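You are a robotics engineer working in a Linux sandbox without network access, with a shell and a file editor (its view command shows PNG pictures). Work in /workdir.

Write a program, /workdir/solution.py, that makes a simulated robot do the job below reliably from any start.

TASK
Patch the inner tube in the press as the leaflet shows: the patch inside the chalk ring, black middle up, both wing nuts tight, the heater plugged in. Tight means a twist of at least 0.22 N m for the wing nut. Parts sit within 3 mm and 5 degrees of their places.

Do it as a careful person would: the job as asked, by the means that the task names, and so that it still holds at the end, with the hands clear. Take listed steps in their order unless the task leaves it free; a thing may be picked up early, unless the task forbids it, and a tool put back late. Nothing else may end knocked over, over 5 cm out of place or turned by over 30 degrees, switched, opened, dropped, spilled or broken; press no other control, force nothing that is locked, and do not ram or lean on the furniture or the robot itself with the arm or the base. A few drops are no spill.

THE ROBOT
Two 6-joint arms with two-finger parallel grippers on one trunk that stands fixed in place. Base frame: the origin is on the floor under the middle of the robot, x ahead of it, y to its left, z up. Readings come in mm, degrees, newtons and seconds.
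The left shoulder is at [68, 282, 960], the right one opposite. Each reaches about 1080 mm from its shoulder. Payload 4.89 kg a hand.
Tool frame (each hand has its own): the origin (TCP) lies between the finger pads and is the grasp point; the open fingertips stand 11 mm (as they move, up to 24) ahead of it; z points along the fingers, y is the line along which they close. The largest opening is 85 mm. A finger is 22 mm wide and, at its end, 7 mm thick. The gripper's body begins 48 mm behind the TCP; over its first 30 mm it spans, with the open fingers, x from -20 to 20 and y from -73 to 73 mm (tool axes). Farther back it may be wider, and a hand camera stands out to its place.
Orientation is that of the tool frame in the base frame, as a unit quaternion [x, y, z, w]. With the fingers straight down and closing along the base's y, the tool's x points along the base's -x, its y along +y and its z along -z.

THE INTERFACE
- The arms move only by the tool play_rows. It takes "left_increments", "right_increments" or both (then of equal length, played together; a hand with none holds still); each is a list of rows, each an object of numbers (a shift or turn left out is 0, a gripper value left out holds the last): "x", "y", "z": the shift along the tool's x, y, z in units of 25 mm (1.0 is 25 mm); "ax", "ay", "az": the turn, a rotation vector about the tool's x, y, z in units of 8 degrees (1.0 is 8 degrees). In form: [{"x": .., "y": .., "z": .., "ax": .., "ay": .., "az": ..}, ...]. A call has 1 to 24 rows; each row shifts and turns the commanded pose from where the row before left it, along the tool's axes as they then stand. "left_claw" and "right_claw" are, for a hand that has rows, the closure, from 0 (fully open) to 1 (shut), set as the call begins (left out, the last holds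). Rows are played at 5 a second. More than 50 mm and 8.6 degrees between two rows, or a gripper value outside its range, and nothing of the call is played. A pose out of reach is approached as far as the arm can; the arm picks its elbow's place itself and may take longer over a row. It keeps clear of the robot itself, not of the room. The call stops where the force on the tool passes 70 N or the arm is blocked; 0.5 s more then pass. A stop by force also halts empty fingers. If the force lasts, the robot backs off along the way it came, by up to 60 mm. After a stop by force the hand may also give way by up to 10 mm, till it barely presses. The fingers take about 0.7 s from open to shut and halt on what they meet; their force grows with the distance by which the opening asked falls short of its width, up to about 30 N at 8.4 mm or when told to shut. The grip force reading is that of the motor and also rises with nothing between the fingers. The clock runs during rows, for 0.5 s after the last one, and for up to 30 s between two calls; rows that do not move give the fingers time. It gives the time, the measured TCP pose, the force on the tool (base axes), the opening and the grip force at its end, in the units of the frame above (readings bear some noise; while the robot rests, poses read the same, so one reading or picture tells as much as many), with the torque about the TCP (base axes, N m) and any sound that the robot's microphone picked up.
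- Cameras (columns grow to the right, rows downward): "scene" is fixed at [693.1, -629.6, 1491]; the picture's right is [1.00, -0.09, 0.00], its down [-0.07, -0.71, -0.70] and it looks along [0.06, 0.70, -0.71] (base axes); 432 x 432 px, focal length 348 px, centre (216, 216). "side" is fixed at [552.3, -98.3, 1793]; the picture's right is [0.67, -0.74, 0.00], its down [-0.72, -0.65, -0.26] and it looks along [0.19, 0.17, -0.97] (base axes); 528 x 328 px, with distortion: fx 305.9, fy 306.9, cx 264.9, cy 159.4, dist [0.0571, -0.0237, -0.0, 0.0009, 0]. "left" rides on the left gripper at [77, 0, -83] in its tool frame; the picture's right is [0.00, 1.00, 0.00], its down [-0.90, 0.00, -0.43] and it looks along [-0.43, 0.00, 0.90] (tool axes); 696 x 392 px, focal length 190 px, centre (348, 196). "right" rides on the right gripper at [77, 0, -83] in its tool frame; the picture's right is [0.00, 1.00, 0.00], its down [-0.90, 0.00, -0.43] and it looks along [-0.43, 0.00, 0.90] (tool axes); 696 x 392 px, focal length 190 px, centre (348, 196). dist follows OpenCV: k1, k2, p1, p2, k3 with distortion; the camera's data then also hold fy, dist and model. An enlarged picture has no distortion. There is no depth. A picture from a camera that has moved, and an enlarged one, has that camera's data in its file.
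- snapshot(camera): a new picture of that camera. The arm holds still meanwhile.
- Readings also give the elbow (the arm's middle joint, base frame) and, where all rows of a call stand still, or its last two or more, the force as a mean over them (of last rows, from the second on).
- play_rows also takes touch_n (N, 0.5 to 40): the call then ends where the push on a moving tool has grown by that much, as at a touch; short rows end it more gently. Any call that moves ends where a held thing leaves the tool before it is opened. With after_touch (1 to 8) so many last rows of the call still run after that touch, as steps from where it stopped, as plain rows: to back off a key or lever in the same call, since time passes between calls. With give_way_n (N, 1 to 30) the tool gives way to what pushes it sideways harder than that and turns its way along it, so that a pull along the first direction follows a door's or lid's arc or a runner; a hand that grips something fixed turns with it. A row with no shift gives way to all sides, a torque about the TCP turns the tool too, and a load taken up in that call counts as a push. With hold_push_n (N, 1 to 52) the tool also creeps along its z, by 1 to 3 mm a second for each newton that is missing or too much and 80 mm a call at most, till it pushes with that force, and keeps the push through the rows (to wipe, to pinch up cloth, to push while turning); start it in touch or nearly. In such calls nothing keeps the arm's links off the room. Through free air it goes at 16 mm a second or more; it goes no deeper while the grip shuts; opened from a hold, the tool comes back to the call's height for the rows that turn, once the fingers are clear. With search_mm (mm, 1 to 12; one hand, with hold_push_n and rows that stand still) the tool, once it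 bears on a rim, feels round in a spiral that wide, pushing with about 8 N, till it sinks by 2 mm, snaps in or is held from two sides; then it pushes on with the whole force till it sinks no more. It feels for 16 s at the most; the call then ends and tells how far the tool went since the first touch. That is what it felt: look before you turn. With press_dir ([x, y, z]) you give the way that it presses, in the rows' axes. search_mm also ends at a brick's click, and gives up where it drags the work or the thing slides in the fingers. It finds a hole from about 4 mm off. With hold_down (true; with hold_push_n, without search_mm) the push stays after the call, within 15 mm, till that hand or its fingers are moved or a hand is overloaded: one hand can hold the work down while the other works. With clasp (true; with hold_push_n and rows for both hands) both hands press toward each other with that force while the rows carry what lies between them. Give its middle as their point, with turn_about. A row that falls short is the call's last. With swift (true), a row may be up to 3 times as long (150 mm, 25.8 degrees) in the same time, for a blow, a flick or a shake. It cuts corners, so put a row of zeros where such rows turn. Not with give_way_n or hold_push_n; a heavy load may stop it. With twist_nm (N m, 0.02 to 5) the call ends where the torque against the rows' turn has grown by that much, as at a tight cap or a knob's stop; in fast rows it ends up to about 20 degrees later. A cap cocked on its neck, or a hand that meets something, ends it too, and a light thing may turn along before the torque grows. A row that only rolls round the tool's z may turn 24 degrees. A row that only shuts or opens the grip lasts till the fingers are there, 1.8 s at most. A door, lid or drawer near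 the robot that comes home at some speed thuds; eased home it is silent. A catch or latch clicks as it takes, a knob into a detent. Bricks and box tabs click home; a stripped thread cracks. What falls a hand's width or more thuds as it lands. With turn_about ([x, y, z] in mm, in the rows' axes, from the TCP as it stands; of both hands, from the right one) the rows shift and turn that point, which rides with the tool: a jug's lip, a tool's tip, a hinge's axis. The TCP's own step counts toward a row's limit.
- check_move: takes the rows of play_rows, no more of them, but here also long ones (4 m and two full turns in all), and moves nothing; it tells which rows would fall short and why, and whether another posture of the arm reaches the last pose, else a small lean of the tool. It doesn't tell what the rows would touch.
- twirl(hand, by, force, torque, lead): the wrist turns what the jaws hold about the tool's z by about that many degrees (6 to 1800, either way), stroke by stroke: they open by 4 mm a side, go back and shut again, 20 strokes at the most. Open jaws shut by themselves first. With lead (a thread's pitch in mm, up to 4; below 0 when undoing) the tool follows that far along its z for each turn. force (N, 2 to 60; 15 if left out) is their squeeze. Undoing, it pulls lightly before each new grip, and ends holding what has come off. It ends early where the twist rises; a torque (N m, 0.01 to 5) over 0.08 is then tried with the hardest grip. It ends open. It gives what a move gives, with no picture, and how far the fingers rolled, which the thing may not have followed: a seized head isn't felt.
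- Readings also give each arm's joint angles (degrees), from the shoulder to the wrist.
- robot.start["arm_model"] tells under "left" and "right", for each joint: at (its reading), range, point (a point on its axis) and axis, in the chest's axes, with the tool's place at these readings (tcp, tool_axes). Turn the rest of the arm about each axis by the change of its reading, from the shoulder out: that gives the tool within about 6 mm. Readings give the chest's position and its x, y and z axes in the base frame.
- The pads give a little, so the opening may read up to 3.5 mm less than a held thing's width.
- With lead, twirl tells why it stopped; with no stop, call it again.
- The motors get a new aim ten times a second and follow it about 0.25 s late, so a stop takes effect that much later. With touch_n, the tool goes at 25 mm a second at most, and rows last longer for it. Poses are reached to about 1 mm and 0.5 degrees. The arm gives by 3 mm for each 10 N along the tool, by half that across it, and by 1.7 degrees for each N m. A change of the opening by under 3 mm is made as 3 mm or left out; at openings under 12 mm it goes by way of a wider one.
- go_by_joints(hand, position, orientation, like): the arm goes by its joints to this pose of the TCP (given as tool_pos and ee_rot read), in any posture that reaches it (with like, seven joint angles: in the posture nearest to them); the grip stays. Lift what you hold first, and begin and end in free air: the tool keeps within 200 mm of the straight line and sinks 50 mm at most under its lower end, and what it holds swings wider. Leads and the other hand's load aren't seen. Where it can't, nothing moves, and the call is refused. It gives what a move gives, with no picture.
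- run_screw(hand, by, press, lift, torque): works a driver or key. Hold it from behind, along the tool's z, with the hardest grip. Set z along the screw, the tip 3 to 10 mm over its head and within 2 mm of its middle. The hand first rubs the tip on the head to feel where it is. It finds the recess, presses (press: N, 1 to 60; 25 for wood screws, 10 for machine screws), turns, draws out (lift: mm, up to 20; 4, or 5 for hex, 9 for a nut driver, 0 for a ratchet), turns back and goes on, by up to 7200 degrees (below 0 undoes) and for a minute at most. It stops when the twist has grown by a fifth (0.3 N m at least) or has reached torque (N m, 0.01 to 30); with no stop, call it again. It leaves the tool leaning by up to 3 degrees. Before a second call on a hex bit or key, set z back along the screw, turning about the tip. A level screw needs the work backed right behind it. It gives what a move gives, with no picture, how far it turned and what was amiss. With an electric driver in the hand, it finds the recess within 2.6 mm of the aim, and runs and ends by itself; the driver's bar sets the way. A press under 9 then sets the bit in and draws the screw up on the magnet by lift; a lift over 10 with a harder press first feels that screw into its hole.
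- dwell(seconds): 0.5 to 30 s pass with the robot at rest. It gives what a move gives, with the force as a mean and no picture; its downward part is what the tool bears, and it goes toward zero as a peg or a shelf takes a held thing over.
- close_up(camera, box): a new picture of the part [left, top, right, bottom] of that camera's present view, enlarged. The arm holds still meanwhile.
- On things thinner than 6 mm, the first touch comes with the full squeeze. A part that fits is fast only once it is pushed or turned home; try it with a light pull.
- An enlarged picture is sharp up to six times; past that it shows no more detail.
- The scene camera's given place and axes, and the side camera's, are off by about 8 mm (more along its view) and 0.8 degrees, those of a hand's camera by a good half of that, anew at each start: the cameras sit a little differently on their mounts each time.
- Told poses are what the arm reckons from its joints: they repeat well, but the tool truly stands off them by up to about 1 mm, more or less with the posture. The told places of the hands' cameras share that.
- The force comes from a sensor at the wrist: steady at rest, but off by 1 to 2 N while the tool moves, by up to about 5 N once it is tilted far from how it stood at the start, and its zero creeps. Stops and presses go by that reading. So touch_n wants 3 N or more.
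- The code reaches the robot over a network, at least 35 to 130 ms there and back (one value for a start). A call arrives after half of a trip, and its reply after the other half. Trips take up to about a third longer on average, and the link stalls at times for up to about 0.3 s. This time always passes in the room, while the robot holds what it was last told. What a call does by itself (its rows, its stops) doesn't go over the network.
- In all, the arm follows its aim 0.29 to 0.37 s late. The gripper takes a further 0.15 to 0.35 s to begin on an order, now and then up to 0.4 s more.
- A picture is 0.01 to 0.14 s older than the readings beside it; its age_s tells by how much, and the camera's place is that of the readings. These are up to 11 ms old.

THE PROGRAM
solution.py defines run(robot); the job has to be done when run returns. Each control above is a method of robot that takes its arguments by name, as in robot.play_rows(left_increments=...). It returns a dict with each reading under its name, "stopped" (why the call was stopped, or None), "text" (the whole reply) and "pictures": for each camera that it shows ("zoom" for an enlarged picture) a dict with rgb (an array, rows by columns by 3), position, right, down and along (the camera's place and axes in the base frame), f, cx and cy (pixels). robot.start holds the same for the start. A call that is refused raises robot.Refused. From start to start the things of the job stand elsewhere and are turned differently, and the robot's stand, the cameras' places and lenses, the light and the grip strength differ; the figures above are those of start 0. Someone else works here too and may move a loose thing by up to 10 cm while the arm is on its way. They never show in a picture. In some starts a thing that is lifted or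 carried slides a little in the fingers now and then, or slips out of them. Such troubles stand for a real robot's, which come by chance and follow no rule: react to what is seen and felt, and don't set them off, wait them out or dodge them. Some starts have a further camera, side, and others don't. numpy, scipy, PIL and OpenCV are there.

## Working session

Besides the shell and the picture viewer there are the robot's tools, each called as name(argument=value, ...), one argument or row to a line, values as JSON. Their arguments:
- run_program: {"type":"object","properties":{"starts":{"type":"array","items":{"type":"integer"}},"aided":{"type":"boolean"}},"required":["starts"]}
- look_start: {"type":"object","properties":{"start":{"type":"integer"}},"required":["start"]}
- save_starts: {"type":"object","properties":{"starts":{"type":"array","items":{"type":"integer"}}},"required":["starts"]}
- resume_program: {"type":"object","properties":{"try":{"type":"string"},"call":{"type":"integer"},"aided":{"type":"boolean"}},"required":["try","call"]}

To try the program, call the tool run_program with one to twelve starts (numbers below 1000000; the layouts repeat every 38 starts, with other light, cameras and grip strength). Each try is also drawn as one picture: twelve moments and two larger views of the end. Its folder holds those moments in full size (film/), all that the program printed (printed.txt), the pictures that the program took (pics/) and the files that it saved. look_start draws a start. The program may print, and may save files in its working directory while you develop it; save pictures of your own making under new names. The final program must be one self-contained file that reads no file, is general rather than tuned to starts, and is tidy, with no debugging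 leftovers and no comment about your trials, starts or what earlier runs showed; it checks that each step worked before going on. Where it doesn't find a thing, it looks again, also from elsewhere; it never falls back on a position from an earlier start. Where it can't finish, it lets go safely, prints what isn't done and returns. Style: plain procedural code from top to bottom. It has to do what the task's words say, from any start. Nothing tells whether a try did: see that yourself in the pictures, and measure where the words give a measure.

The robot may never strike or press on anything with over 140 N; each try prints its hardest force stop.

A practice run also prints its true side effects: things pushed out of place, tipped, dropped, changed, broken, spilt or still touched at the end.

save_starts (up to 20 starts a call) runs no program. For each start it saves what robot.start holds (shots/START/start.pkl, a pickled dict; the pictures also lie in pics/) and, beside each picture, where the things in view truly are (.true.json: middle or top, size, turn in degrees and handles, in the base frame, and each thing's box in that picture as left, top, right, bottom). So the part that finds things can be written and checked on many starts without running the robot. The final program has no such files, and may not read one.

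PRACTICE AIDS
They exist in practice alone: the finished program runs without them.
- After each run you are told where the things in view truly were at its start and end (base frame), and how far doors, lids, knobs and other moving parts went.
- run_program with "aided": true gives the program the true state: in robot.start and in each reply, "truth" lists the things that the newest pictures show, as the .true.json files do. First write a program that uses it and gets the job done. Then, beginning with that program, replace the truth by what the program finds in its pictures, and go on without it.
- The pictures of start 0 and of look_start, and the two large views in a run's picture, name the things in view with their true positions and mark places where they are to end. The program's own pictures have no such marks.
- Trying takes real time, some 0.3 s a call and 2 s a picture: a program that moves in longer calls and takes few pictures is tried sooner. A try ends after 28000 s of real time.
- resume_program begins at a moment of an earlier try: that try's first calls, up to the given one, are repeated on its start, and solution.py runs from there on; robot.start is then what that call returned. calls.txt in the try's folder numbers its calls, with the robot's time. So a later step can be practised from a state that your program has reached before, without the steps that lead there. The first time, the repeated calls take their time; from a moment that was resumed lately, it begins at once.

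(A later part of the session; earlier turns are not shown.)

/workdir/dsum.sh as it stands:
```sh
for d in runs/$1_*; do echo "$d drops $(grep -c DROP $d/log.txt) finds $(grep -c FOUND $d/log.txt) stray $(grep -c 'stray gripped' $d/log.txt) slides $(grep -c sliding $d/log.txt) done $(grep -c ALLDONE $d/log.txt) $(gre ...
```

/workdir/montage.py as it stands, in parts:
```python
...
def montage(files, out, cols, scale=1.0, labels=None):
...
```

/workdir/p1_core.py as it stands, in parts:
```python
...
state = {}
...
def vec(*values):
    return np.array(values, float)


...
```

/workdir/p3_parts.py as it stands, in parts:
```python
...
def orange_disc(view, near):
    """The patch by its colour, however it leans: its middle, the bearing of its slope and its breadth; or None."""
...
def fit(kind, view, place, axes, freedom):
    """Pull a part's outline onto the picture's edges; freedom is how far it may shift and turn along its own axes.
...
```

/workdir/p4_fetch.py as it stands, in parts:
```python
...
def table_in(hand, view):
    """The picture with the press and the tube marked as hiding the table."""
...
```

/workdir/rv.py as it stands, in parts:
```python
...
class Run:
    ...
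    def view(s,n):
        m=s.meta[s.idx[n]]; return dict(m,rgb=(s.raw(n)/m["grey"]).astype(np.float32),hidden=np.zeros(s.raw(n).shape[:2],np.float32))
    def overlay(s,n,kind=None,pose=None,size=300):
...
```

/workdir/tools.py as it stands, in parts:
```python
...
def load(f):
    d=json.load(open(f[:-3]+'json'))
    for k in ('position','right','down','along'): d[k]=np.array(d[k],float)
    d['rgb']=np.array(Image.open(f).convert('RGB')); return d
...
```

run_program(
  starts=[169,170,171,172,173,174,176,177,179,180],
  aided=true,
)

```text
start 169: the program ran to its end; ended at 517 s after 351 calls; force stops 0; side effects: none; picture: runs/106_start169/film.png
truly, at the start (base frame, mm): rubber patch middle [666.0, 31.0, 761.0], turned -100.0 degrees; round mould plate middle [695.0, 260.0, 744.0], turned 18.0 degrees; heater block middle [816.0, 305.0, 762.0], turned -81.0 degrees; clamp bar middle [977.0, -344.0, 745.0], turned 72.0 degrees; wing nut middle [811.0, -357.0, 750.0], turned -45.0 degrees; wing nut middle [675.0, -197.0, 750.0], turned -76.0 degrees; heater plug middle [961.0, -153.0, 749.0], turned 83.0 degrees; patch rest middle [666.0, 31.0, 750.0], turned -100.0 degrees
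truly, at the end (base frame, mm): rubber patch middle [841.0, -15.0, 781.0], turned -128.0 degrees; round mould plate middle [841.0, -16.0, 787.0], turned 72.0 degrees; heater block middle [841.0, -16.0, 813.0], turned -90.0 degrees; clamp bar middle [977.0, -344.0, 745.0], turned 72.0 degrees; wing nut middle [811.0, -357.0, 750.0], turned -45.0 degrees; wing nut middle [736.0, -235.0, 750.0], turned -76.0 degrees; heater plug middle [961.0, -153.0, 749.0], turned 83.0 degrees; blue lead middle [729.0, 511.0, 743.0]; orange lead middle [729.0, 609.0, 743.0]

start 170: the program ran to its end; ended at 576 s after 372 calls; force stops 0; side effects: none; picture: runs/106_start170/film.png
truly, at the start (base frame, mm): rubber patch middle [785.0, -13.0, 761.0], turned -111.0 degrees; round mould plate middle [911.0, 73.0, 744.0], turned 43.0 degrees; heater block middle [808.0, 182.0, 762.0], turned -93.0 degrees; clamp bar middle [952.0, -469.0, 745.0], turned -101.0 degrees; wing nut middle [748.0, -307.0, 750.0], turned 177.0 degrees; wing nut middle [745.0, -181.0, 750.0], turned -97.0 degrees; heater plug middle [1005.0, -309.0, 749.0], turned 87.0 degrees
truly, at the end (base frame, mm): rubber patch middle [736.0, -385.0, 741.0], turned -119.0 degrees; round mould plate middle [911.0, 73.0, 744.0], turned 43.0 degrees; heater block middle [808.0, 182.0, 762.0], turned -93.0 degrees; clamp bar middle [952.0, -469.0, 745.0], turned -101.0 degrees; wing nut middle [748.0, -307.0, 750.0], turned 177.0 degrees; wing nut middle [745.0, -181.0, 750.0], turned -97.0 degrees; heater plug middle [1005.0, -309.0, 749.0], turned 87.0 degrees

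start 171: the program ran to its end; ended at 234 s after 130 calls; force stops 0; side effects: tp patch on the floor; picture: runs/106_start171/film.png
truly, at the start (base frame, mm): rubber patch middle [696.0, 18.0, 761.0], turned -81.0 degrees; round mould plate middle [630.0, -128.0, 744.0], turned 136.0 degrees; heater block middle [720.0, 168.0, 762.0], turned 110.0 degrees; clamp bar middle [716.0, -457.0, 745.0], turned 84.0 degrees; wing nut middle [703.0, -345.0, 750.0], turned -30.0 degrees; wing nut middle [660.0, -285.0, 750.0], turned -54.0 degrees; heater plug middle [899.0, -240.0, 749.0], turned 96.0 degrees; blue lead middle [679.0, 361.0, 743.0]; blue plug middle [776.0, 338.0, 746.0], turned -90.0 degrees; patch rest middle [696.0, 18.0, 750.0], turned -81.0 degrees; blue plug middle [776.0, 384.0, 746.0], turned -90.0 degrees; orange lead middle [679.0, 459.0, 743.0]; orange plug middle [776.0, 436.0, 746.0], turned -90.0 degrees; orange plug middle [776.0, 482.0, 746.0], turned -90.0 degrees
truly, at the end (base frame, mm): rubber patch middle [289.0, 535.0, 1.0], turned -172.0 degrees; round mould plate middle [630.0, -128.0, 744.0], turned 136.0 degrees; heater block middle [720.0, 168.0, 762.0], turned 110.0 degrees; clamp bar middle [716.0, -457.0, 745.0], turned 84.0 degrees; wing nut middle [703.0, -345.0, 750.0], turned -30.0 degrees; wing nut middle [660.0, -285.0, 750.0], turned -54.0 degrees; heater plug middle [899.0, -240.0, 749.0], turned 96.0 degrees; orange lead middle [679.0, 459.0, 743.0]; blue lead middle [679.0, 361.0, 743.0]; orange plug middle [776.0, 436.0, 746.0], turned -90.0 degrees; orange plug middle [776.0, 482.0, 746.0], turned -90.0 degrees

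start 172: the program ran to its end; ended at 502 s after 328 calls; force stops 0; side effects: none; picture: runs/106_start172/film.png
truly, at the start (base frame, mm): rubber patch middle [587.0, 115.0, 761.0], turned -58.0 degrees; round mould plate middle [684.0, 71.0, 744.0], turned 0.0 degrees; heater block middle [660.0, 243.0, 762.0], turned -126.0 degrees; clamp bar middle [605.0, -115.0, 745.0], turned -27.0 degrees; wing nut middle [853.0, -267.0, 748.0], turned 32.0 degrees; wing nut middle [574.0, -319.0, 750.0], turned 70.0 degrees; heater plug middle [858.0, -195.0, 749.0], turned 87.0 degrees; patch rest middle [587.0, 115.0, 750.0], turned -58.0 degrees
truly, at the end (base frame, mm): rubber patch middle [741.0, -65.0, 781.0], turned -93.0 degrees; round mould plate middle [741.0, -65.0, 787.0], turned -20.0 degrees; heater block middle [740.0, -64.0, 813.0], turned -90.0 degrees; clamp bar middle [597.0, -42.0, 745.0], turned -28.0 degrees; wing nut middle [853.0, -267.0, 748.0], turned 32.0 degrees; wing nut middle [574.0, -319.0, 750.0], turned 70.0 degrees; heater plug middle [858.0, -195.0, 749.0], turned 87.0 degrees; blue lead middle [629.0, 461.0, 743.0]; orange lead middle [629.0, 559.0, 743.0]; blue plug middle [726.0, 438.0, 746.0], turned -90.0 degrees; blue plug middle [726.0, 484.0, 746.0], turned -90.0 degrees; orange plug middle [726.0, 536.0, 746.0], turned -90.0 degrees; orange plug middle [726.0, 582.0, 746.0], turned -90.0 degrees

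start 173: the program ran to its end; ended at 373 s after 248 calls; force stops 0; side effects: none; picture: runs/106_start173/film.png
truly, at the start (base frame, mm): rubber patch middle [685.0, 132.0, 761.0], turned -73.0 degrees; round mould plate middle [735.0, 271.0, 744.0], turned -43.0 degrees; heater block middle [656.0, 404.0, 762.0], turned 24.0 degrees; clamp bar middle [793.0, -265.0, 745.0], turned 85.0 degrees; wing nut middle [707.0, -3.0, 750.0], turned -170.0 degrees; wing nut middle [691.0, -149.0, 750.0], turned -92.0 degrees; heater plug middle [999.0, -80.0, 749.0], turned 86.0 degrees; patch rest middle [685.0, 132.0, 750.0], turned -73.0 degrees
truly, at the end (base frame, mm): rubber patch middle [840.0, 35.0, 781.0], turned -81.0 degrees; round mould plate middle [841.0, 35.0, 787.0], turned -44.0 degrees; heater block middle [840.0, 35.0, 813.0], turned 90.0 degrees; clamp bar middle [793.0, -265.0, 745.0], turned 85.0 degrees; wing nut middle [707.0, -3.0, 750.0], turned -170.0 degrees; wing nut middle [691.0, -149.0, 750.0], turned -92.0 degrees; heater plug middle [999.0, -80.0, 749.0], turned 86.0 degrees; blue lead middle [729.0, 561.0, 743.0]

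start 174: the program ran to its end; ended at 505 s after 329 calls; force stops 0; side effects: none; picture: runs/106_start174/film.png
truly, at the start (base frame, mm): rubber patch middle [529.0, -54.0, 761.0], turned -111.0 degrees; round mould plate middle [658.0, 186.0, 744.0], turned -154.0 degrees; heater block middle [626.0, 61.0, 762.0], turned -178.0 degrees; clamp bar middle [589.0, -402.0, 745.0], turned -98.0 degrees; wing nut middle [568.0, -203.0, 750.0], turned 9.0 degrees; wing nut middle [562.0, -156.0, 750.0], turned 92.0 degrees; heater plug middle [836.0, -228.0, 749.0], turned 80.0 degrees; patch rest middle [529.0, -54.0, 750.0], turned -111.0 degrees
truly, at the end (base frame, mm): rubber patch middle [689.0, -116.0, 781.0], turned -103.0 degrees; round mould plate middle [690.0, -116.0, 787.0], turned 58.0 degrees; heater block middle [690.0, -115.0, 813.0], turned 90.0 degrees; clamp bar middle [589.0, -402.0, 745.0], turned -98.0 degrees; wing nut middle [568.0, -203.0, 750.0], turned 9.0 degrees; wing nut middle [562.0, -156.0, 750.0], turned 92.0 degrees; heater plug middle [836.0, -228.0, 749.0], turned 80.0 degrees; blue lead middle [579.0, 411.0, 743.0]; orange lead middle [579.0, 509.0, 743.0]; blue plug middle [676.0, 434.0, 746.0], turned -90.0 degrees; orange plug middle [676.0, 486.0, 746.0], turned -90.0 degrees; blue plug middle [676.0, 388.0, 746.0], turned -90.0 degrees; orange plug middle [676.0, 532.0, 746.0], turned -90.0 degrees; purple plug middle [676.0, 584.0, 746.0], turned -90.0 degrees

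start 176: the program ran to its end; ended at 384 s after 277 calls; force stops 0; side effects: none; picture: runs/106_start176/film.png
truly, at the start (base frame, mm): rubber patch middle [602.0, 184.0, 761.0], turned -115.0 degrees; round mould plate middle [691.0, -131.0, 744.0], turned 161.0 degrees; heater block middle [678.0, 373.0, 762.0], turned 164.0 degrees; clamp bar middle [633.0, -233.0, 745.0], turned -60.0 degrees; wing nut middle [571.0, 89.0, 750.0], turned -113.0 degrees; wing nut middle [539.0, -18.0, 750.0], turned -111.0 degrees; heater plug middle [862.0, -116.0, 749.0], turned 97.0 degrees; blue plug middle [726.0, 538.0, 746.0], turned -90.0 degrees; blue lead middle [629.0, 561.0, 743.0]; blue plug middle [726.0, 584.0, 746.0], turned -90.0 degrees; orange plug middle [726.0, 636.0, 746.0], turned -90.0 degrees; orange lead middle [629.0, 659.0, 743.0]; orange plug middle [726.0, 682.0, 746.0], turned -90.0 degrees; patch rest middle [602.0, 184.0, 750.0], turned -115.0 degrees; purple plug middle [726.0, 734.0, 746.0], turned -90.0 degrees
truly, at the end (base frame, mm): rubber patch middle [741.0, 35.0, 781.0], turned -78.0 degrees; round mould plate middle [741.0, 35.0, 787.0], turned 154.0 degrees; heater block middle [740.0, 35.0, 813.0], turned 90.0 degrees; clamp bar middle [633.0, -233.0, 745.0], turned -60.0 degrees; wing nut middle [571.0, 89.0, 750.0], turned -113.0 degrees; wing nut middle [539.0, -18.0, 750.0], turned -111.0 degrees; heater plug middle [862.0, -116.0, 749.0], turned 97.0 degrees; blue lead middle [629.0, 561.0, 743.0]; orange lead middle [629.0, 659.0, 743.0]; blue plug middle [726.0, 538.0, 746.0], turned -90.0 degrees; blue plug middle [726.0, 584.0, 746.0], turned -90.0 degrees; patch rest middle [602.0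, 180.0, 750.0], turned -115.0 degrees

start 177: the program ran to its end; ended at 340 s after 240 calls; force stops 0; side effects: none; picture: runs/106_start177/film.png
truly, at the start (base frame, mm): rubber patch middle [565.0, 199.0, 761.0], turned -87.0 degrees; round mould plate middle [693.0, 258.0, 744.0], turned 62.0 degrees; heater block middle [667.0, 432.0, 762.0], turned -91.0 degrees; clamp bar middle [606.0, -113.0, 745.0], turned -7.0 degrees; wing nut middle [625.0, 41.0, 750.0], turned -90.0 degrees; wing nut middle [612.0, -273.0, 750.0], turned -16.0 degrees; heater plug middle [862.0, -117.0, 749.0], turned 93.0 degrees; blue plug middle [726.0, 538.0, 746.0], turned -90.0 degrees; blue lead middle [629.0, 561.0, 743.0]; patch rest middle [565.0, 199.0, 750.0], turned -87.0 degrees; blue plug middle [726.0, 584.0, 746.0], turned -90.0 degrees; heater lead middle [941.0, -107.0, 744.0]; orange plug middle [726.0, 636.0, 746.0], turned -90.0 degrees; orange lead middle [629.0, 659.0, 743.0]
truly, at the end (base frame, mm): rubber patch middle [739.0, 36.0, 781.0], turned -112.0 degrees; round mould plate middle [740.0, 36.0, 787.0], turned -41.0 degrees; heater block middle [740.0, 35.0, 813.0], turned -90.0 degrees; clamp bar middle [606.0, -113.0, 745.0], turned -7.0 degrees; wing nut middle [625.0, 41.0, 750.0], turned -90.0 degrees; wing nut middle [612.0, -273.0, 750.0], turned -16.0 degrees; heater plug middle [862.0, -117.0, 749.0], turned 93.0 degrees; blue lead middle [629.0, 561.0, 743.0]; patch rest middle [551.0, 201.0, 750.0], turned -92.0 degrees; orange lead middle [629.0, 659.0, 743.0]; blue plug middle [726.0, 538.0, 746.0], turned -90.0 degrees; blue plug middle [726.0, 584.0, 746.0], turned -90.0 degrees

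start 179: the program ran to its end; ended at 753 s after 480 calls; force stops 0; side effects: none; picture: runs/106_start179/film.png
truly, at the start (base frame, mm): rubber patch middle [655.0, 101.0, 761.0], turned -65.0 degrees; round mould plate middle [613.0, -55.0, 744.0], turned -23.0 degrees; heater block middle [624.0, 322.0, 762.0], turned 37.0 degrees; clamp bar middle [685.0, -374.0, 745.0], turned -89.0 degrees; wing nut middle [612.0, -201.0, 750.0], turned -34.0 degrees; wing nut middle [669.0, -274.0, 750.0], turned 71.0 degrees; heater plug middle [885.0, -194.0, 749.0], turned 91.0 degrees; patch rest middle [655.0, 101.0, 750.0], turned -65.0 degrees; heater lead middle [954.0, -200.0, 744.0]
truly, at the end (base frame, mm): rubber patch middle [740.0, -65.0, 781.0], turned -160.0 degrees; round mould plate middle [741.0, -66.0, 787.0], turned -10.0 degrees; heater block middle [741.0, -65.0, 813.0], turned -90.0 degrees; clamp bar middle [685.0, -374.0, 745.0], turned -89.0 degrees; wing nut middle [612.0, -201.0, 750.0], turned -34.0 degrees; wing nut middle [669.0, -274.0, 750.0], turned 71.0 degrees; heater plug middle [885.0, -194.0, 749.0], turned 91.0 degrees; blue lead middle [629.0, 461.0, 743.0]; orange lead middle [629.0, 559.0, 743.0]; blue plug middle [726.0, 438.0, 746.0], turned -90.0 degrees; blue plug middle [726.0, 484.0, 746.0], turned -90.0 degrees; orange plug middle [726.0, 536.0, 746.0], turned -90.0 degrees; orange plug middle [726.0, 582.0, 746.0], turned -90.0 degrees

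start 180: the program ran to its end; ended at 479 s after 321 calls; force stops 0; side effects: none; picture: runs/106_start180/film.png
truly, at the start (base frame, mm): rubber patch middle [538.0, 110.0, 761.0], turned -87.0 degrees; round mould plate middle [587.0, -30.0, 744.0], turned -20.0 degrees; heater block middle [567.0, 292.0, 762.0], turned -45.0 degrees; clamp bar middle [703.0, -272.0, 745.0], turned 19.0 degrees; wing nut middle [618.0, -151.0, 750.0], turned 5.0 degrees; wing nut middle [639.0, -101.0, 750.0], turned -95.0 degrees; heater plug middle [833.0, -61.0, 749.0], turned 84.0 degrees; patch rest middle [538.0, 110.0, 750.0], turned -87.0 degrees; blue lead middle [579.0, 561.0, 743.0]; blue plug middle [676.0, 538.0, 746.0], turned -90.0 degrees
truly, at the end (base frame, mm): rubber patch middle [691.0, 34.0, 781.0], turned -124.0 degrees; round mould plate middle [690.0, 35.0, 787.0], turned -60.0 degrees; heater block middle [690.0, 35.0, 813.0], turned -90.0 degrees; clamp bar middle [703.0, -272.0, 745.0], turned 19.0 degrees; wing nut middle [618.0, -151.0, 750.0], turned 5.0 degrees; wing nut middle [639.0, -101.0, 750.0], turned -95.0 degrees; heater plug middle [833.0, -61.0, 749.0], turned 84.0 degrees; blue lead middle [579.0, 561.0, 743.0]; blue plug middle [676.0, 538.0, 746.0], turned -90.0 degrees; orange lead middle [579.0, 659.0, 743.0]; blue plug middle [676.0, 584.0, 746.0], turned -90.0 degrees; orange plug middle [676.0, 636.0, 746.0], turned -90.0 degrees
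```

```bash
cd /workdir && bash dsum.sh 106; grep -v "likely\|truth\|yield\|stack\|hover\|reached" runs/106_start170/log.txt | sed -n '/STEP patch/,$p' | cut -c1-150 | head -90
```

```text
runs/106_start169 drops 6 finds 17 stray 1 slides 1 done 1 
runs/106_start170 drops 2 finds 32 stray 10 slides 0 done 0 <run_path>.Trouble: the patch could not be picked up
runs/106_start171 drops 1 finds 2 stray 0 slides 0 done 0 <run_path>.Trouble: the patch was not found
runs/106_start172 drops 6 finds 14 stray 1 slides 1 done 1 
runs/106_start173 drops 6 finds 11 stray 1 slides 0 done 1 
runs/106_start174 drops 6 finds 16 stray 1 slides 2 done 1 
runs/106_start176 drops 6 finds 12 stray 1 slides 0 done 1 
runs/106_start177 drops 6 finds 9 stray 0 slides 0 done 1 
runs/106_start179 drops 6 finds 23 stray 4 slides 5 done 1 
runs/106_start180 drops 6 finds 12 stray 1 slides 0 done 1 
60 #32 STEP patch
67 #35 inspect right ((0.90 patch [784.9 -13.1 760.6] 6.20) (0.60 patch [791.9 -14.3 740.6] 17.49))
67 #35 FOUND patch [-105.1 152.0 -19.5]
67 #37   where patch (((-105 152 -19) 0))
67 #37 grasp patch ((0.36 15 0 54.20 0) (0.40 0 0 54.17 0) (0.41 30 0 54.17 0))
76 #43 gripped patch 39.10 [11.3] [0.30 0.66 -0.56] [0.20 -0.10 -0.10]
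80 #45 DROP patch [-105.7 152.2 56.1]
81 #48   where patch (((-105 152 -19) 0))
87 #52 placed patch (0.00 0.00) [0.00 0.00 0.00]
90 #55 inspect right ((0.90 patch [785.3 -13.0 760.6] 6.32) (0.53 patch [792.6 -12.4 740.6] 13.17))
90 #55 FOUND patch [-104.7 152.1 -19.5]
90 #57   where patch (((-105 152 -19) 0))
90 #57 grasp patch ((0.36 15 0 54.20 0) (0.40 0 0 54.17 0) (0.41 30 0 54.17 0))
102 #65 gripped patch 39.10 [11.5] [0.09 -0.08 0.24] [0.10 0.40 0.60]
105 #67 DROP patch [-88.4 137.4 52.8]
106 #70   where patch (((-80 143 -28) 32))
112 #74 placed patch (0.00 0.00) [0.00 0.00 0.00]
115 #77 inspect right ((0.48 stray patch [811.4 -22.2 746.4] 171.73) (0.37 patch [811.7 -23.2 760.6] 2.69))
115 #77 FOUND patch [-78.6 142.9 -33.7]
115 #79   where patch (((-80 143 -28) 32))
118 #81 stray ([809.7 -22.5 745.8] 170.23 34.43)
124 #83 stopped touch [810.2 -22.7 766.9] [-0.20 -0.50 -0.10]
126 #84 stray gripped patch 350 0 [0.50 -0.64 1.65] 40.00
139 #87 stopped touch [734.6 -385.8 766.9] [-0.40 -1.00 -0.70]
144 #91 inspect right ((0.85 patch [726.6 -385.7 760.6] 19.45) (0.83 patch [732.3 -385.8 740.6] 3.14))
144 #91 FOUND patch [-163.3 -220.5 -19.5]
144 #93   where patch (((-158 -221 -39) 0))
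144 #93 grasp patch ((0.36 330 0 54.17 0) (0.40 345 0 54.20 0) (0.41 315 0 54.20 0))
154 #100 gripped patch 37.20 [0.00] [-0.21 -0.38 -0.46] [0.40 -0.40 0.30]
160 #104 inspect right ((0.84 patch [725.9 -385.8 760.6] 19.28) (0.80 patch [732.3 -385.9 740.6] 0.85))
160 #104 FOUND patch [-164.0 -220.6 -19.5]
160 #106   where patch (((-158 -221 -39) 0))
160 #106 grasp patch ((0.40 345 0 54.20 0) (0.41 315 0 54.20 0) (0.45 0 0 54.17 0))
168 #111 gripped patch 37.20 [0.10] [-0.24 0.31 0.14] [0.30 -0.20 -0.10]
173 #115 inspect right ((0.85 patch [726.1 -385.8 760.6] 19.27) (0.84 patch [732.4 -385.9 740.6] 4.28))
173 #115 FOUND patch [-163.9 -220.7 -19.5]
173 #117   where patch (((-158 -221 -39) 0))
173 #117 grasp patch ((0.41 315 0 54.20 0) (0.45 0 0 54.17 0) (0.46 300 0 54.17 0))
176 #119 stray ([732.9 -385.9 732.6] 155.37 40.14)
183 #121 stopped touch [733.2 -385.7 761.1] [0.50 -0.10 1.80]
184 #122 stray gripped patch 50 0 [-0.07 0.20 8.8] 39.60
195 #125 stopped touch [734.8 -385.3 762.7] [0.30 -0.60 1.40]
201 #129 inspect right ((0.85 patch [729.0 -385.7 760.6] 19.38) (0.80 patch [734.9 -385.8 740.6] 2.19))
201 #129 FOUND patch [-160.9 -220.6 -19.5]
201 #131   where patch (((-155 -220 -39) 0))
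201 #131 grasp patch ((0.41 315 0 54.20 0) (0.45 0 0 54.17 0) (0.46 300 0 54.17 0))
208 #135 inspect right ((0.85 patch [783.2 -370.2 760.6] 19.62) (0.77 patch [794.0 -369.0 740.6] 2.29))
208 #135 FOUND patch [-106.7 -205.0 -19.5]
208 #137   where patch (((-96 -204 -39) 0))
208 #137 grasp patch ((0.37 330 0 54.17 0) (0.39 345 0 54.20 0) (0.42 315 0 54.20 0))
214 #141 inspect right ((0.85 patch [787.7 -368.9 760.6] 19.56) (0.79 patch [794.5 -368.8 740.6] 1.32))
214 #141 FOUND patch [-102.2 -203.8 -19.5]
214 #143   where patch (((-96 -204 -39) 0))
214 #143 grasp patch ((0.37 330 0 54.17 0) (0.39 345 0 54.20 0) (0.42 315 0 54.20 0))
217 #145 stray ([794.9 -368.9 733.8] -153.47 40.05)
223 #147 stopped touch [795.0 -369.2 761.1] [-0.30 -0.50 1.50]
225 #148 stray gripped patch 350 0 [0.04 0.41 7.8] 39.60
235 #151 stopped touch [735.9 -386.0 762.7] [0.40 0.00 0.30]
241 #155 inspect right ((0.85 patch [729.2 -386.0 760.6] 19.65) (0.80 patch [735.2 -386.1 740.6] -0.55))
241 #155 FOUND patch [-160.8 -220.8 -19.5]
241 #157   where patch (((-155 -221 -39) 0))
241 #157 grasp patch ((0.41 315 0 54.20 0) (0.45 0 0 54.17 0) (0.46 300 0 54.17 0))
252 #165 gripped patch 37.20 [0.10] [0.39 0.28 0.34] [0.90 -0.50 -0.10]
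258 #169 inspect right ((0.84 patch [728.8 -385.9 760.6] 19.64) (0.79 patch [735.2 -386.0 740.6] -3.46))
258 #169 FOUND patch [-161.2 -220.8 -19.5]
258 #171   where patch (((-155 -221 -39) 0))
258 #171 grasp patch ((0.45 0 0 54.17 0) (0.46 300 0 54.17 0) (0.50 15 0 54.20 0))
269 #179 gripped patch 37.20 [0.10] [0.02 0.48 0.04] [0.70 -0.30 0.20]
275 #183 inspect right ((0.85 patch [728.8 -386.0 760.6] 19.44) (0.82 patch [735.1 -386.1 740.6] 3.27))
275 #183 FOUND patch [-161.2 -220.9 -19.5]
275 #185   where patch (((-155 -221 -39) 0))
275 #185 grasp patch ((0.46 300 0 54.17 0) (0.50 15 0 54.20 0) (0.51 285 0 54.20 0))
278 #187 stray ([735.9 -386.2 733.8] 143.64 39.86)
284 #189 stopped touch [736.2 -385.8 760.9] [0.30 -0.10 0.90]
285 #190 stray gripped patch 340 0 [0.30 0.49 7.5] 39.10
296 #193 stopped touch [735.2 -385.5 762.7] [-0.40 -0.30 1.00]
302 #197 inspect right ((0.86 patch [728.2 -385.4 760.6] 19.49) (0.79 patch [734.0 -385.4 740.6] 2.97))
302 #197 FOUND patch [-161.8 -220.2 -19.5]
302 #199   where patch (((-156 -220 -39) 0))
302 #199 grasp patch ((0.46 300 0 54.17 0) (0.50 15 0 54.20 0) (0.51 285 0 54.20 0))
309 #203 inspect right ((0.84 patch [727.7 -385.4 760.6] 19.49) (0.79 patch [734.1 -385.5 740.6] -0.88))
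309 #203 FOUND patch [-162.2 -220.2 -19.5]
309 #205   where patch (((-156 -220 -39) 0))
309 #205 grasp patch ((0.46 300 0 54.17 0) (0.50 15 0 54.20 0) (0.51 285 0 54.20 0))
317 #209 inspect right ((0.84 patch [727.3 -385.4 760.6] 19.51) (0.79 patch [733.8 -385.5 740.6] -1.15))
317 #209 FOUND patch [-162.6 -220.2 -19.5]
317 #211   where patch (((-156 -220 -39) 0))
317 #211 grasp patch ((0.46 300 0 54.17 0) (0.50 15 0 54.20 0) (0.51 285 0 54.20 0))
319 #213 stray ([734.7 -385.5 733.0] -102.51 39.95)
325 #215 stopped touch [734.7 -385.6 761.0] [0.40 0.80 0.60]
```

```bash
cd /workdir && grep "hover" runs/106_start170/log.txt | cut -c1-150 | head -12; cat p3_parts.py
```

```text
70 #39 hover patch 1.00 [784.8 -13.2 760.6] [-0.10 -0.05 -0.00] 7.14
94 #59 hover patch 1.00 [784.9 -13.2 760.6] [-0.38 -0.19 -0.00] 6.43
148 #95 hover patch 0.31 [722.3 -384.0 760.6] [-4.3 1.63 -0.00] 19.10
163 #108 hover patch 0.36 [721.7 -386.3 760.6] [-4.2 -0.53 -0.00] 16.10
205 #133 hover patch 0.00 [729.0 -385.7 760.6] [0.00 0.00 0.00] 0.00
211 #139 hover patch 0.17 [783.1 -368.3 760.6] [-0.09 1.90 -0.00] -12.44
244 #159 hover patch 0.39 [725.8 -381.9 760.6] [-3.4 4.1 -0.00] 8.42
261 #173 hover patch 0.39 [725.1 -389.3 760.6] [-3.7 -3.4 -0.00] 1.26
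306 #201 hover patch 0.41 [726.1 -378.7 760.6] [-2.11 6.6 -0.00] -3.72
313 #207 hover patch 0.41 [726.2 -378.6 760.6] [-1.51 6.7 -0.00] -3.38
347 #227 hover patch 0.31 [726.6 -378.9 760.6] [-2.55 6.6 -0.00] -3.67
354 #233 hover patch 0.41 [726.4 -378.6 760.6] [-2.03 6.9 -0.00] -3.92


# ---------------------------------------------------------------- the loose parts

def arc(x, radius, low, high, bevel=0.0, start=0.0, stop=360.0):
    """Outline rows (x, y, normal x, normal y, low, high, bevel) of a round wall; a radius below 0 is a hole."""
    count = max(3, int(abs(radius) * np.radians(stop - start) / 1.5))
    gap = (stop - start) / count / 2
    spokes = ring_points(1.0, count, start + gap, stop + gap)[:, :2]
    return np.c_[[x, 0] + abs(radius) * spokes, np.sign(radius) * spokes, np.tile([low, high, bevel], (count, 1))]


def wall(a, b, low, high, bevel=0.0):
    """Outline rows of a straight wall that faces to the right of the way from a to b."""
    along = np.subtract(b, a)
    count = max(2, int(np.linalg.norm(along) / 1.5))
    points = a + along * ((np.arange(count) + 0.5) / count)[:, None]
    return np.c_[points, np.tile([*unit(vec(along[1], -along[0])), low, high, bevel], (count, 1))]


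def both_ends(*pieces):
    half = np.concatenate(pieces)
    return np.r_[half, half * [-1, -1, -1, -1, 1, 1, 1]]


def both_sides(*pieces):
    half = np.concatenate(pieces)
    return np.r_[half, half * [1, -1, 1, -1, 1, 1, 1]]


WING = [(0, 7.5), (9, 11), (10.5, 15.5), (7.5, 19.3), (3.5, 18.3), (-6, 8.5), (-10, 8.5)]
OUTLINES = {
    "patch": np.r_[arc(0, 20.1, 0, 3), arc(0, -14.25, 3.4, 3.4)],
    "plate": arc(0, 27, 6, 8),
    "block": both_ends(wall((27, 27), (-27, 27), 4, 26, 2), wall((30, 10), (30, 24), 4, 26, 2),
                       wall((30, -24), (30, -10), 4, 26, 2), arc(54, 11.5, 8, 18, 0, -130, 130),
                       arc(54, -4.7, 8, 18), wall((43, 8), (36, 8), 8, 18), wall((36, -8), (43, -8), 8, 18)),
    "bar": both_ends(wall((66, 19), (-66, 19), 0, 10), wall((68, -18), (68, 18), 0, 10),
                     arc(54, -5.2, 0, 10), arc(0, -13, 0, 10, 0, -90, 90)),
    "fallen bar": both_ends(wall((66, 5), (-66, 5), 0, 38), wall((68, -4), (68, 4), 0, 38)),
    "nut": both_ends(arc(0, 8.5, 0, 10, 0, 20, 160), arc(0, -4.25, 0, 10, 0, -90, 90),
                     wall((18, 1.5), (12, 1.5), 9, 19), wall((12, -1.5), (18, -1.5), 9, 19),
                     wall((19.5, -1.2), (19.5, 1.2), 12, 20, 3.5)),
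    "fallen nut": both_sides(wall((0, 0), (0, 7), 2, 15), wall((-10, 8), (-10, 0), 2, 15),
                             *[wall(a, b, 7, 10) for a, b in zip(WING, WING[1:])]),
    "plug": both_ends(wall((11.5, 9), (-11.5, 9), 0, 18, 2.5), wall((14, -6.5), (14, 6.5), 0, 18, 2.5)),
}
SYMMETRY = {"patch": 1, "plate": 1, "fallen nut": 360}
FACE = {"patch": 3.0, "plate": 8.0, "block": 20.0, "bar": 10.0, "fallen bar": 19.0,
        "nut": 10.0, "fallen nut": 9.0, "plug": 14.0}


def ramp(values, low, high):
    return np.clip((values - low) / (high - low), 0, 1)


def paint(kind, image):
    """How much each pixel of a white-balanced picture has the colour of this kind of part."""
    red, green, blue = np.moveaxis(image, -1, 0) / (cv2.dilate(image.max(-1), np.ones((3, 3))) + 0.1)
    light = np.log(np.maximum(image.min(-1), 0.05))
    yellow = ramp(green - blue, 0.04, 0.6) * ramp(red - green, 0.5, 0.35) * ramp(green - red, 0.1, 0.0)
    return {"patch": ramp(red - green, 0.2, 0.6) * ramp(green - blue, 0.0, 0.1),
            "plate": np.maximum(light, -0.9) * 1.5,
            "block": ramp(red - green, 0.05, 0.6) * ramp(green - blue, 0.2, 0.1),
            "bar": ramp(blue - red, 0.06, 0.6),
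            "nut": np.maximum(yellow, ramp(light, 0.2, 0.6)),
            "plug": np.maximum(yellow, ramp(light, 0.4, 0.7) * ramp(green - blue, 0.02, 0.1)),
            "press": ramp(green - np.maximum(red, blue), 0.03, 0.12)}[kind.split()[-1]].astype(np.float32)


def share_of_outline(matched, in_sight):
    """How well an outline matches; where it is out of sight, it counts only a little against it."""
    return matched / (0.3 + 0.7 * in_sight)


def candidates(kind, view, middle, half, grain, most=4):
    """Places on the level plane through middle that match the part's outline, best first: (score, place, yaw)."""
    outline = OUTLINES[kind]
    radius = int(np.abs(outline[:, :2]).max() * 1.1 / grain) + 2
    image, points = top_view(view, middle + UP * FACE[kind], half, grain)
    smooth = cv2.GaussianBlur(np.maximum(paint(kind, image), -0.3), (0, 0), 1.0)
    hidden = cv2.dilate(sample(view["hidden"], project(view, points)), np.ones((3, 3)))
    pictured = cv2.erode((image.max(2) > 0).astype(np.uint8), np.ones((7, 7)))
    slopes = np.array(np.gradient(smooth)) * (1 - hidden) * pictured
    slopes /= np.hypot(*slopes) + 0.06
    best, best_yaw = np.zeros(smooth.shape, np.float32), np.zeros(smooth.shape)
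    for yaw in range(0, SYMMETRY.get(kind, 180), 3 if radius * grain > 50 else 10):
        spin = turn(UP * yaw)[:2, :2]
        cells = tuple(np.round(outline[:, :2] @ spin.T / grain).astype(int).T + radius)
        means = []
        for layer, weights in zip((*slopes, hidden), (*(-spin @ outline[:, 2:4].T), 1.0)):
            kernel = np.zeros((2 * radius + 1,) * 2, np.float32)
            np.add.at(kernel, cells, weights / len(outline))
            means.append(cv2.filter2D(layer, -1, kernel, borderType=cv2.BORDER_CONSTANT))
        score = share_of_outline(means[0] + means[1], 1 - means[2])
        best_yaw[score > best] = yaw
        best = np.maximum(best, score)
    found = []
    for _ in range(most):
        peak = np.unravel_index(best.argmax(), best.shape)
        found.append((float(best[peak]), points[peak] - UP * FACE[kind], float(best_yaw[peak])))
        best[np.linalg.norm(points - points[peak], axis=-1) < max(12, 0.6 * radius * grain)] = 0
    return found


def orange_disc(view, near):
    """The patch by its colour, however it leans: its middle, the bearing of its slope and its breadth; or None."""
    grain, diameter = 0.5, 2 * OUTLINES["patch"][:, 0].max()
    image, points = top_view(view, near, 160, grain)
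    orange = cv2.GaussianBlur(paint("patch", image), (0, 0), 1.0)
    mask = (orange > max(0.55 * orange.max(), 0.33)).astype(np.uint8)
    for edge in cv2.findContours(mask, cv2.RETR_EXTERNAL, cv2.CHAIN_APPROX_NONE)[0]:
        m = cv2.moments(cv2.convexHull(edge))
        spread, ways = np.linalg.eigh(vec([m["mu02"], m["mu11"]], [m["mu11"], m["mu20"]]) / max(m["m00"], 1))
        breadth, length = 4 * grain * np.sqrt(np.abs(spread))
        if 34 < length < 56 and breadth > 10:
            ray = points[0, 0] + vec(m["m01"], m["m10"], 0) * grain / m["m00"] - view["place"]
            return view["place"] + ray * diameter / length, bearing(ways[:, 0]), breadth * diameter / length
    return None


def silhouette(outline, eye):
    """Where the walls of an outline end as seen from eye, and the outward directions there."""
    normal, (low, high, bevel) = outline[:, 2:4], outline[:, 4:].T
    out, rise = ((eye[:2] - outline[:, :2]) * normal).sum(1), eye[2] - (low + high) / 2
    outward = np.c_[normal * rise[:, None], -out] / np.hypot(out, rise)[:, None]
    corner = np.c_[outline[:, :2] - normal * bevel[:, None], np.where(out < 0, high - bevel, low + bevel)]
    return corner + outward * (bevel[:, None] - 0.25), outward


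def fit(kind, view, place, axes, freedom):
    """Pull a part's outline onto the picture's edges; freedom is how far it may shift and turn along its own axes.

    Returns the share of the outline that lies on an edge, and the pose.
    """
    def posed(x):
        return place + axes @ (x * freedom)[:3], axes @ turn((x * freedom)[3:])

    def pixels(x, points):
        origin, frame = posed(x)
        return project(view, origin + points @ frame.T)

    image, x = cv2.GaussianBlur(paint(kind, view["rgb"]), (0, 0), 0.8), np.zeros(6)
    for span in [9.0] * (kind == "fallen bar") + [5.0, 2.5, 1.2]:
        origin, frame = posed(x)
        points, outward = silhouette(OUTLINES[kind], (view["place"] - origin) @ frame)
        in_sight = sample(view["hidden"], pixels(x, points[None]))[0] < 0.5
        steps = np.arange(-span - 0.6, span + 0.61, 0.15)
        path = pixels(x, points[:, None] + outward[:, None] * steps[:, None])
        profile = sample(image, path, cv2.BORDER_REPLICATE)
        drop, steps = profile[:, :-8] - profile[:, 8:], steps[4:-4]
        peak = (drop * (1 - 0.5 * (steps / span) ** 2)).argmax(1)
        strength = drop[np.arange(len(peak)), peak]
        weight = np.maximum(drop - 0.6 * strength[:, None], 0) * (np.abs(steps - steps[peak, None]) < 1.0)
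        seen = in_sight & (strength > 0.12) & ((path > 0) & (path < image.shape[::-1])).all((1, 2))
        if seen.sum() < 8:
            return 0.0, place, axes
        offset = weight[seen] @ steps / weight[seen].sum(1)
        points, outward = points[seen], outward[seen]
        target = pixels(x, points + outward * offset[:, None])
        across = pixels(x, points + outward) - pixels(x, points)
        across /= (across ** 2).sum(1, keepdims=True)

        def misses(x):
            return ((pixels(x, points) - target) * across).sum(1)

        for _ in range(6):
            miss = misses(x)
            slope = np.stack([(misses(x + 0.01 * e) - miss) / 0.01 for e in np.eye(6)])
            trust = 1 / (1 + (miss / (0.25 * span)) ** 2) ** 2 / (0.4 * span) ** 2
            x = x - np.linalg.solve(slope * trust @ slope.T + np.eye(6), slope * trust @ miss + x)
    return share_of_outline((np.abs(misses(x)) < 0.6).sum() / len(seen), in_sight.mean()), *posed(x)


def raised_bar(view, near):
    """How well the bar matches if it may rest on something near a place on the table, and its pose."""
    view, found = dict(view, hidden=np.zeros_like(view["hidden"])), []
    for level in (10, 25, 40):
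        _, place, yaw = candidates("bar", view, near + UP * level, 160, 2.0, 1)[0]
        for pitch in (-25, 0, 25):
            pose = place, turn(UP * yaw) @ turn((0, pitch, 0))
            for _ in range(3):
                quality, *pose = fit("bar", view, *pose, np.full(6, 10.0))
            found.append((quality, *pose))
    return max(found, key=lambda f: f[0])
```

```bash
cd /workdir && cat rv.py | head -40; cat t_raised.py | head -30
```

```text
"""offline access to a run's views and fits"""
import glob,pickle,json,sys,os
import numpy as np,cv2
from PIL import Image
from montage import montage
exec(open('p1_core.py').read()+open('p2_press.py').read()+open('p3_parts.py').read()+open('p4_fetch.py').read()+open('p5_job.py').read())
np.set_printoptions(precision=2,suppress=True,linewidth=200)
def note(*a): pass
def many(f):
    out=[]
    if not os.path.exists(f): return out
    with open(f,'rb') as h:
        while True:
            try: out.append(pickle.load(h))
            except EOFError: return out
class Run:
    def __init__(s,tag):
        s.d=glob.glob('runs/'+tag.replace('_','_start') if '_start' not in tag else 'runs/'+tag)[0]
        s.meta=many(s.d+'/views.pkl'); s.fits=many(s.d+'/fits.pkl'); s.files=sorted(glob.glob(s.d+'/pics/*zoom.png'),key=lambda f:int(os.path.basename(f).split('_')[0]))
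        s.idx={m['n']:k for k,m in enumerate(s.meta)}
    def raw(s,n): return np.array(Image.open(s.files[s.idx[n]]).convert('RGB'))
    def view(s,n):
        m=s.meta[s.idx[n]]; return dict(m,rgb=(s.raw(n)/m["grey"]).astype(np.float32),hidden=np.zeros(s.raw(n).shape[:2],np.float32))
    def overlay(s,n,kind=None,pose=None,size=300):
        v=s.view(n); im=s.raw(n)
        if pose is None:
            F=[f for f in s.fits if f['n']==n]
            if not F: return cv2.resize(im,(size*696//392,size))[:,size*152//392:][:,:size].copy()
            f=max(F,key=lambda f:f['result'][0]); kind=f['kind']; pose=f['result'][1:]
        p,A=pose; px=project(v,p+silhouette(OUTLINES[kind],(v['place']-p)@A)[0]@A.T)
        mid=(px.max(0)+px.min(0))/2; h=max((px.max(0)-px.min(0)).max()/2*1.25,60); sc=size/2/h
        im=cv2.warpAffine(im,np.array([[sc,0,size/2-(mid[0]-.5)*sc],[0,sc,size/2-(mid[1]-.5)*sc]]),(size,size))
        for a in (px-mid)*sc+size/2: cv2.circle(im,tuple(int(c*16) for c in a),14,(0,255,0),-1,shift=4)
        return im
if __name__=='__main__':
    ims=[];lab=[];raw=False
    for a in sys.argv[1:]:
        if a=='raw': raw=True
        elif '_' in a: R=Run(a); t=a
        else: ims.append(R.raw(int(a)) if raw else R.overlay(int(a))); lab.append(t+' '+a)
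from rv import *
import time
for d in sorted(glob.glob('runs/099_*')):
    R=Run(d[5:]); state.update(pickle.load(open(d+'/state_end.pkl','rb')))
    L=open(d+'/log.txt').read().split('STEP bar')
    if len(L)<2: continue
    n0=int(L[1].split('#')[1].split()[0]); print(d); k=0
    for m in R.meta:
        if m['n']<n0 or abs(m['tool'][0][2]-910)>3: continue
        T=[t for t in (m['truth'] or []) if 'clamp bar' in t['name']]
        hand=m['hand']; v=table_in(hand,R.view(m['n'])); near=vec(*m['tool'][0][:2],table_height(hand))
        flat=max(((s+fit(sh,v,p,turn(UP*y),ON_TABLE)[0])/2,sh) for s,sh,p,y in sightings('bar',hand,v,near,160,1.5,3))
        if flat[0]>0.6: continue
        k+=1
        if k>9: break
        t0=time.time(); q,p,A=raised_bar(v,near)
        print(' ',m['n'],'flat %.2f %s'%flat,'raised %.2f'%q,'h %.0f'%(p[2]-740),'pitch %.0f roll %.0f'%tuple(np.degrees(np.arcsin(A[2,:2]))),*((p+A[:,2]*5-T[0]['centre'],'tilt',T[0].get('tilt')) if T else ('unseen',)),'%.1fs'%(time.time()-t0))
```

```bash
cd /workdir && cat > t_lvl.py <<'E'
from rv import *
R=Run('106_170')
ims=[];lab=[]
for n in (35,91,95,129):
    F=sorted([f for f in R.fits if f['n']==n],key=lambda f:-f['result'][0])[:2]
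    v=R.view(n)
    print(n,'cam',v['place'],[(round(f['result'][0],2),f['result'][1]) for f in F],v['rgb'].shape,v['f'])
    for f in F:
        ims.append(R.overlay(n,'patch',f['result'][1:])); lab.append('%d z%.0f q%.2f'%(n,f['result'][1][2],f['result'][0]))
montage(ims,'m1.png',4,1,lab)
E
python3 t_lvl.py
```

```text
35 cam [ 706.06  -12.98 1000.9 ] [(np.float64(1.0), array([784.9 , -13.12, 760.56])), (np.float64(0.49), array([791.92, -14.3 , 740.56]))] (392, 696, 3) 352.7
91 cam [ 657.58 -384.1  1000.91] [(np.float64(1.0), array([ 726.64, -385.65,  760.56])), (np.float64(0.86), array([ 732.27, -385.84,  740.56]))] (392, 696, 3) 376.9
95 cam [ 649.96 -370.52  902.01] [(np.float64(0.31), array([ 722.31, -384.02,  760.56]))] (392, 696, 3) 906.0
129 cam [ 657.35 -384.18 1000.9 ] [(np.float64(1.0), array([ 729.04, -385.74,  760.56])), (np.float64(0.82), array([ 734.9 , -385.76,  740.56]))] (392, 696, 3) 375.2
```

View /workdir/m1.png

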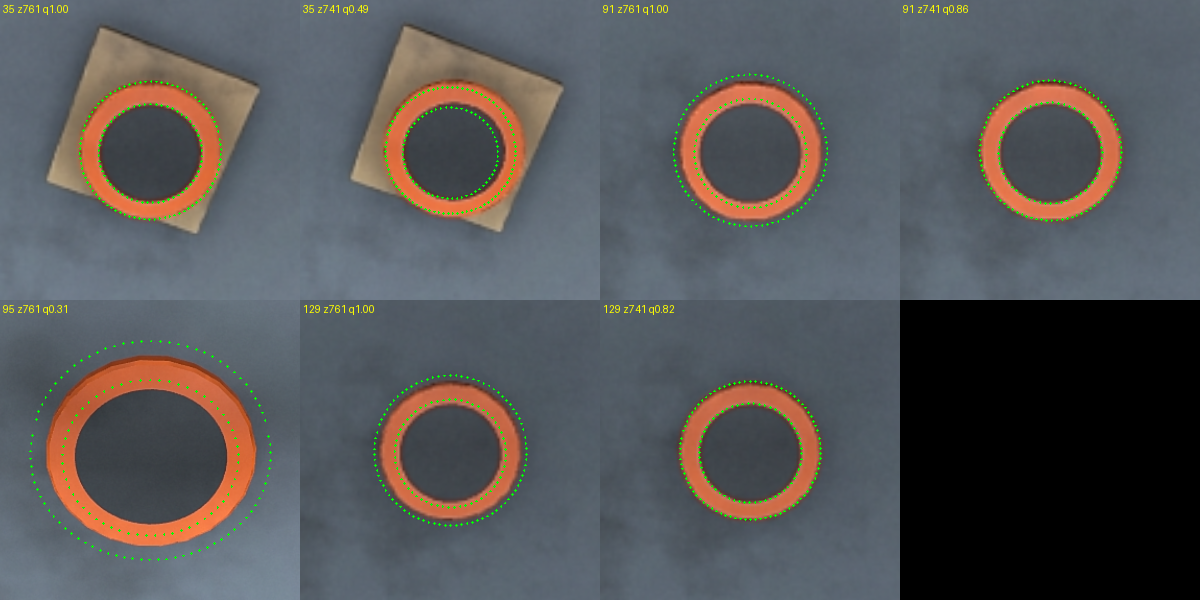

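```bash
cd /workdir && cat > t_lvl2.py <<'E'
from rv import *
from multiprocessing import Pool
def one(d):
    out=[]
    try: R=Run(d[5:]); state.update(pickle.load(open(d+'/state_end.pkl','rb')))
    except Exception: return out
    if len(R.files)!=len(R.meta): return out
    for m in R.meta:
        F=[f for f in R.fits if f['n']==m['n'] and f['kind']=='patch']
        T=[t for t in (m['truth'] or []) if 'rubber patch' in t['name']]
        if len(F)<6 or not T: continue
        c=np.array(T[0]['centre']); tilt=T[0].get('tilt') or 0
        if min(tilt,180-tilt)>3 or min(abs(c[2]-741),abs(c[2]-761))>1.5: continue
        v=table_in(m['hand'],R.view(m['n'])); row=[c[2]-741,tilt>90]
        for G in (F[:3],F[3:6]):
            q,p,A=min((f['result'] for f in G),key=lambda r:np.linalg.norm((r[1]-c)[:2]))
            if np.linalg.norm((p-c)[:2])>25: break
            q2,p2,_=fit('patch',v,p,A,vec(20,20,30,.01,.01,.01))
            row+=[q,p2[2]-740]
        else:
            disc=orange_disc(v,vec(*c[:2],740))
            out.append(row+[np.nan if disc is None else disc[0][2]-740])
        if len(out)>5: break
    return out
ds=[d for d in sorted(glob.glob('runs/*')) if int(d[5:8])>=60]
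A=np.array(sum(Pool(6).map(one,ds),[]),float)
for lvl,up in ((20,0),(0,0),(0,1),(20,1)):
    B=A[(abs(A[:,0]-lvl)<3)&(A[:,1]==up)]
    if not len(B): continue
    print('true level',lvl,'upside',up,len(B))
    for k,nm in enumerate(('q0','z from0','q20','z from20','disc')): print('   ',nm,np.nanpercentile(B[:,2+k],[0,5,50,95,100]))
E
time python3 t_lvl2.py
```

```text
true level 20 upside 0 57
    q0 [0.   0.   0.01 0.41 0.49]
    z from0 [17.31 17.4  18.35 19.7  20.44]
    q20 [0.98 1.   1.   1.   1.  ]
    z from20 [17.28 17.46 18.38 19.7  20.49]
    disc [16.82 17.54 19.14 20.44 21.14]
true level 0 upside 0 43
    q0 [0.65 0.81 1.   1.   1.  ]
    z from0 [-6.61 -5.72 -3.54 -2.1  -0.95]
    q20 [0.66 0.69 1.   1.   1.  ]
    z from20 [-6.47 -5.64 -3.47 -2.09 -0.91]
    disc [-8.02 -6.97 -3.75 -2.    1.94]
true level 0 upside 1 20
    q0 [0.5  0.58 0.59 0.59 0.59]
    z from0 [-5.37 -4.26 -2.37 -1.38 -1.25]
    q20 [0.22 0.26 0.59 0.59 0.59]
    z from20 [-5.34 -4.2  -2.4  -1.37 -1.24]
    disc [-7.61 -5.38 -3.69 -0.61  0.39]
real	0m17.658s
user	0m31.261s
sys	0m2.410s
```

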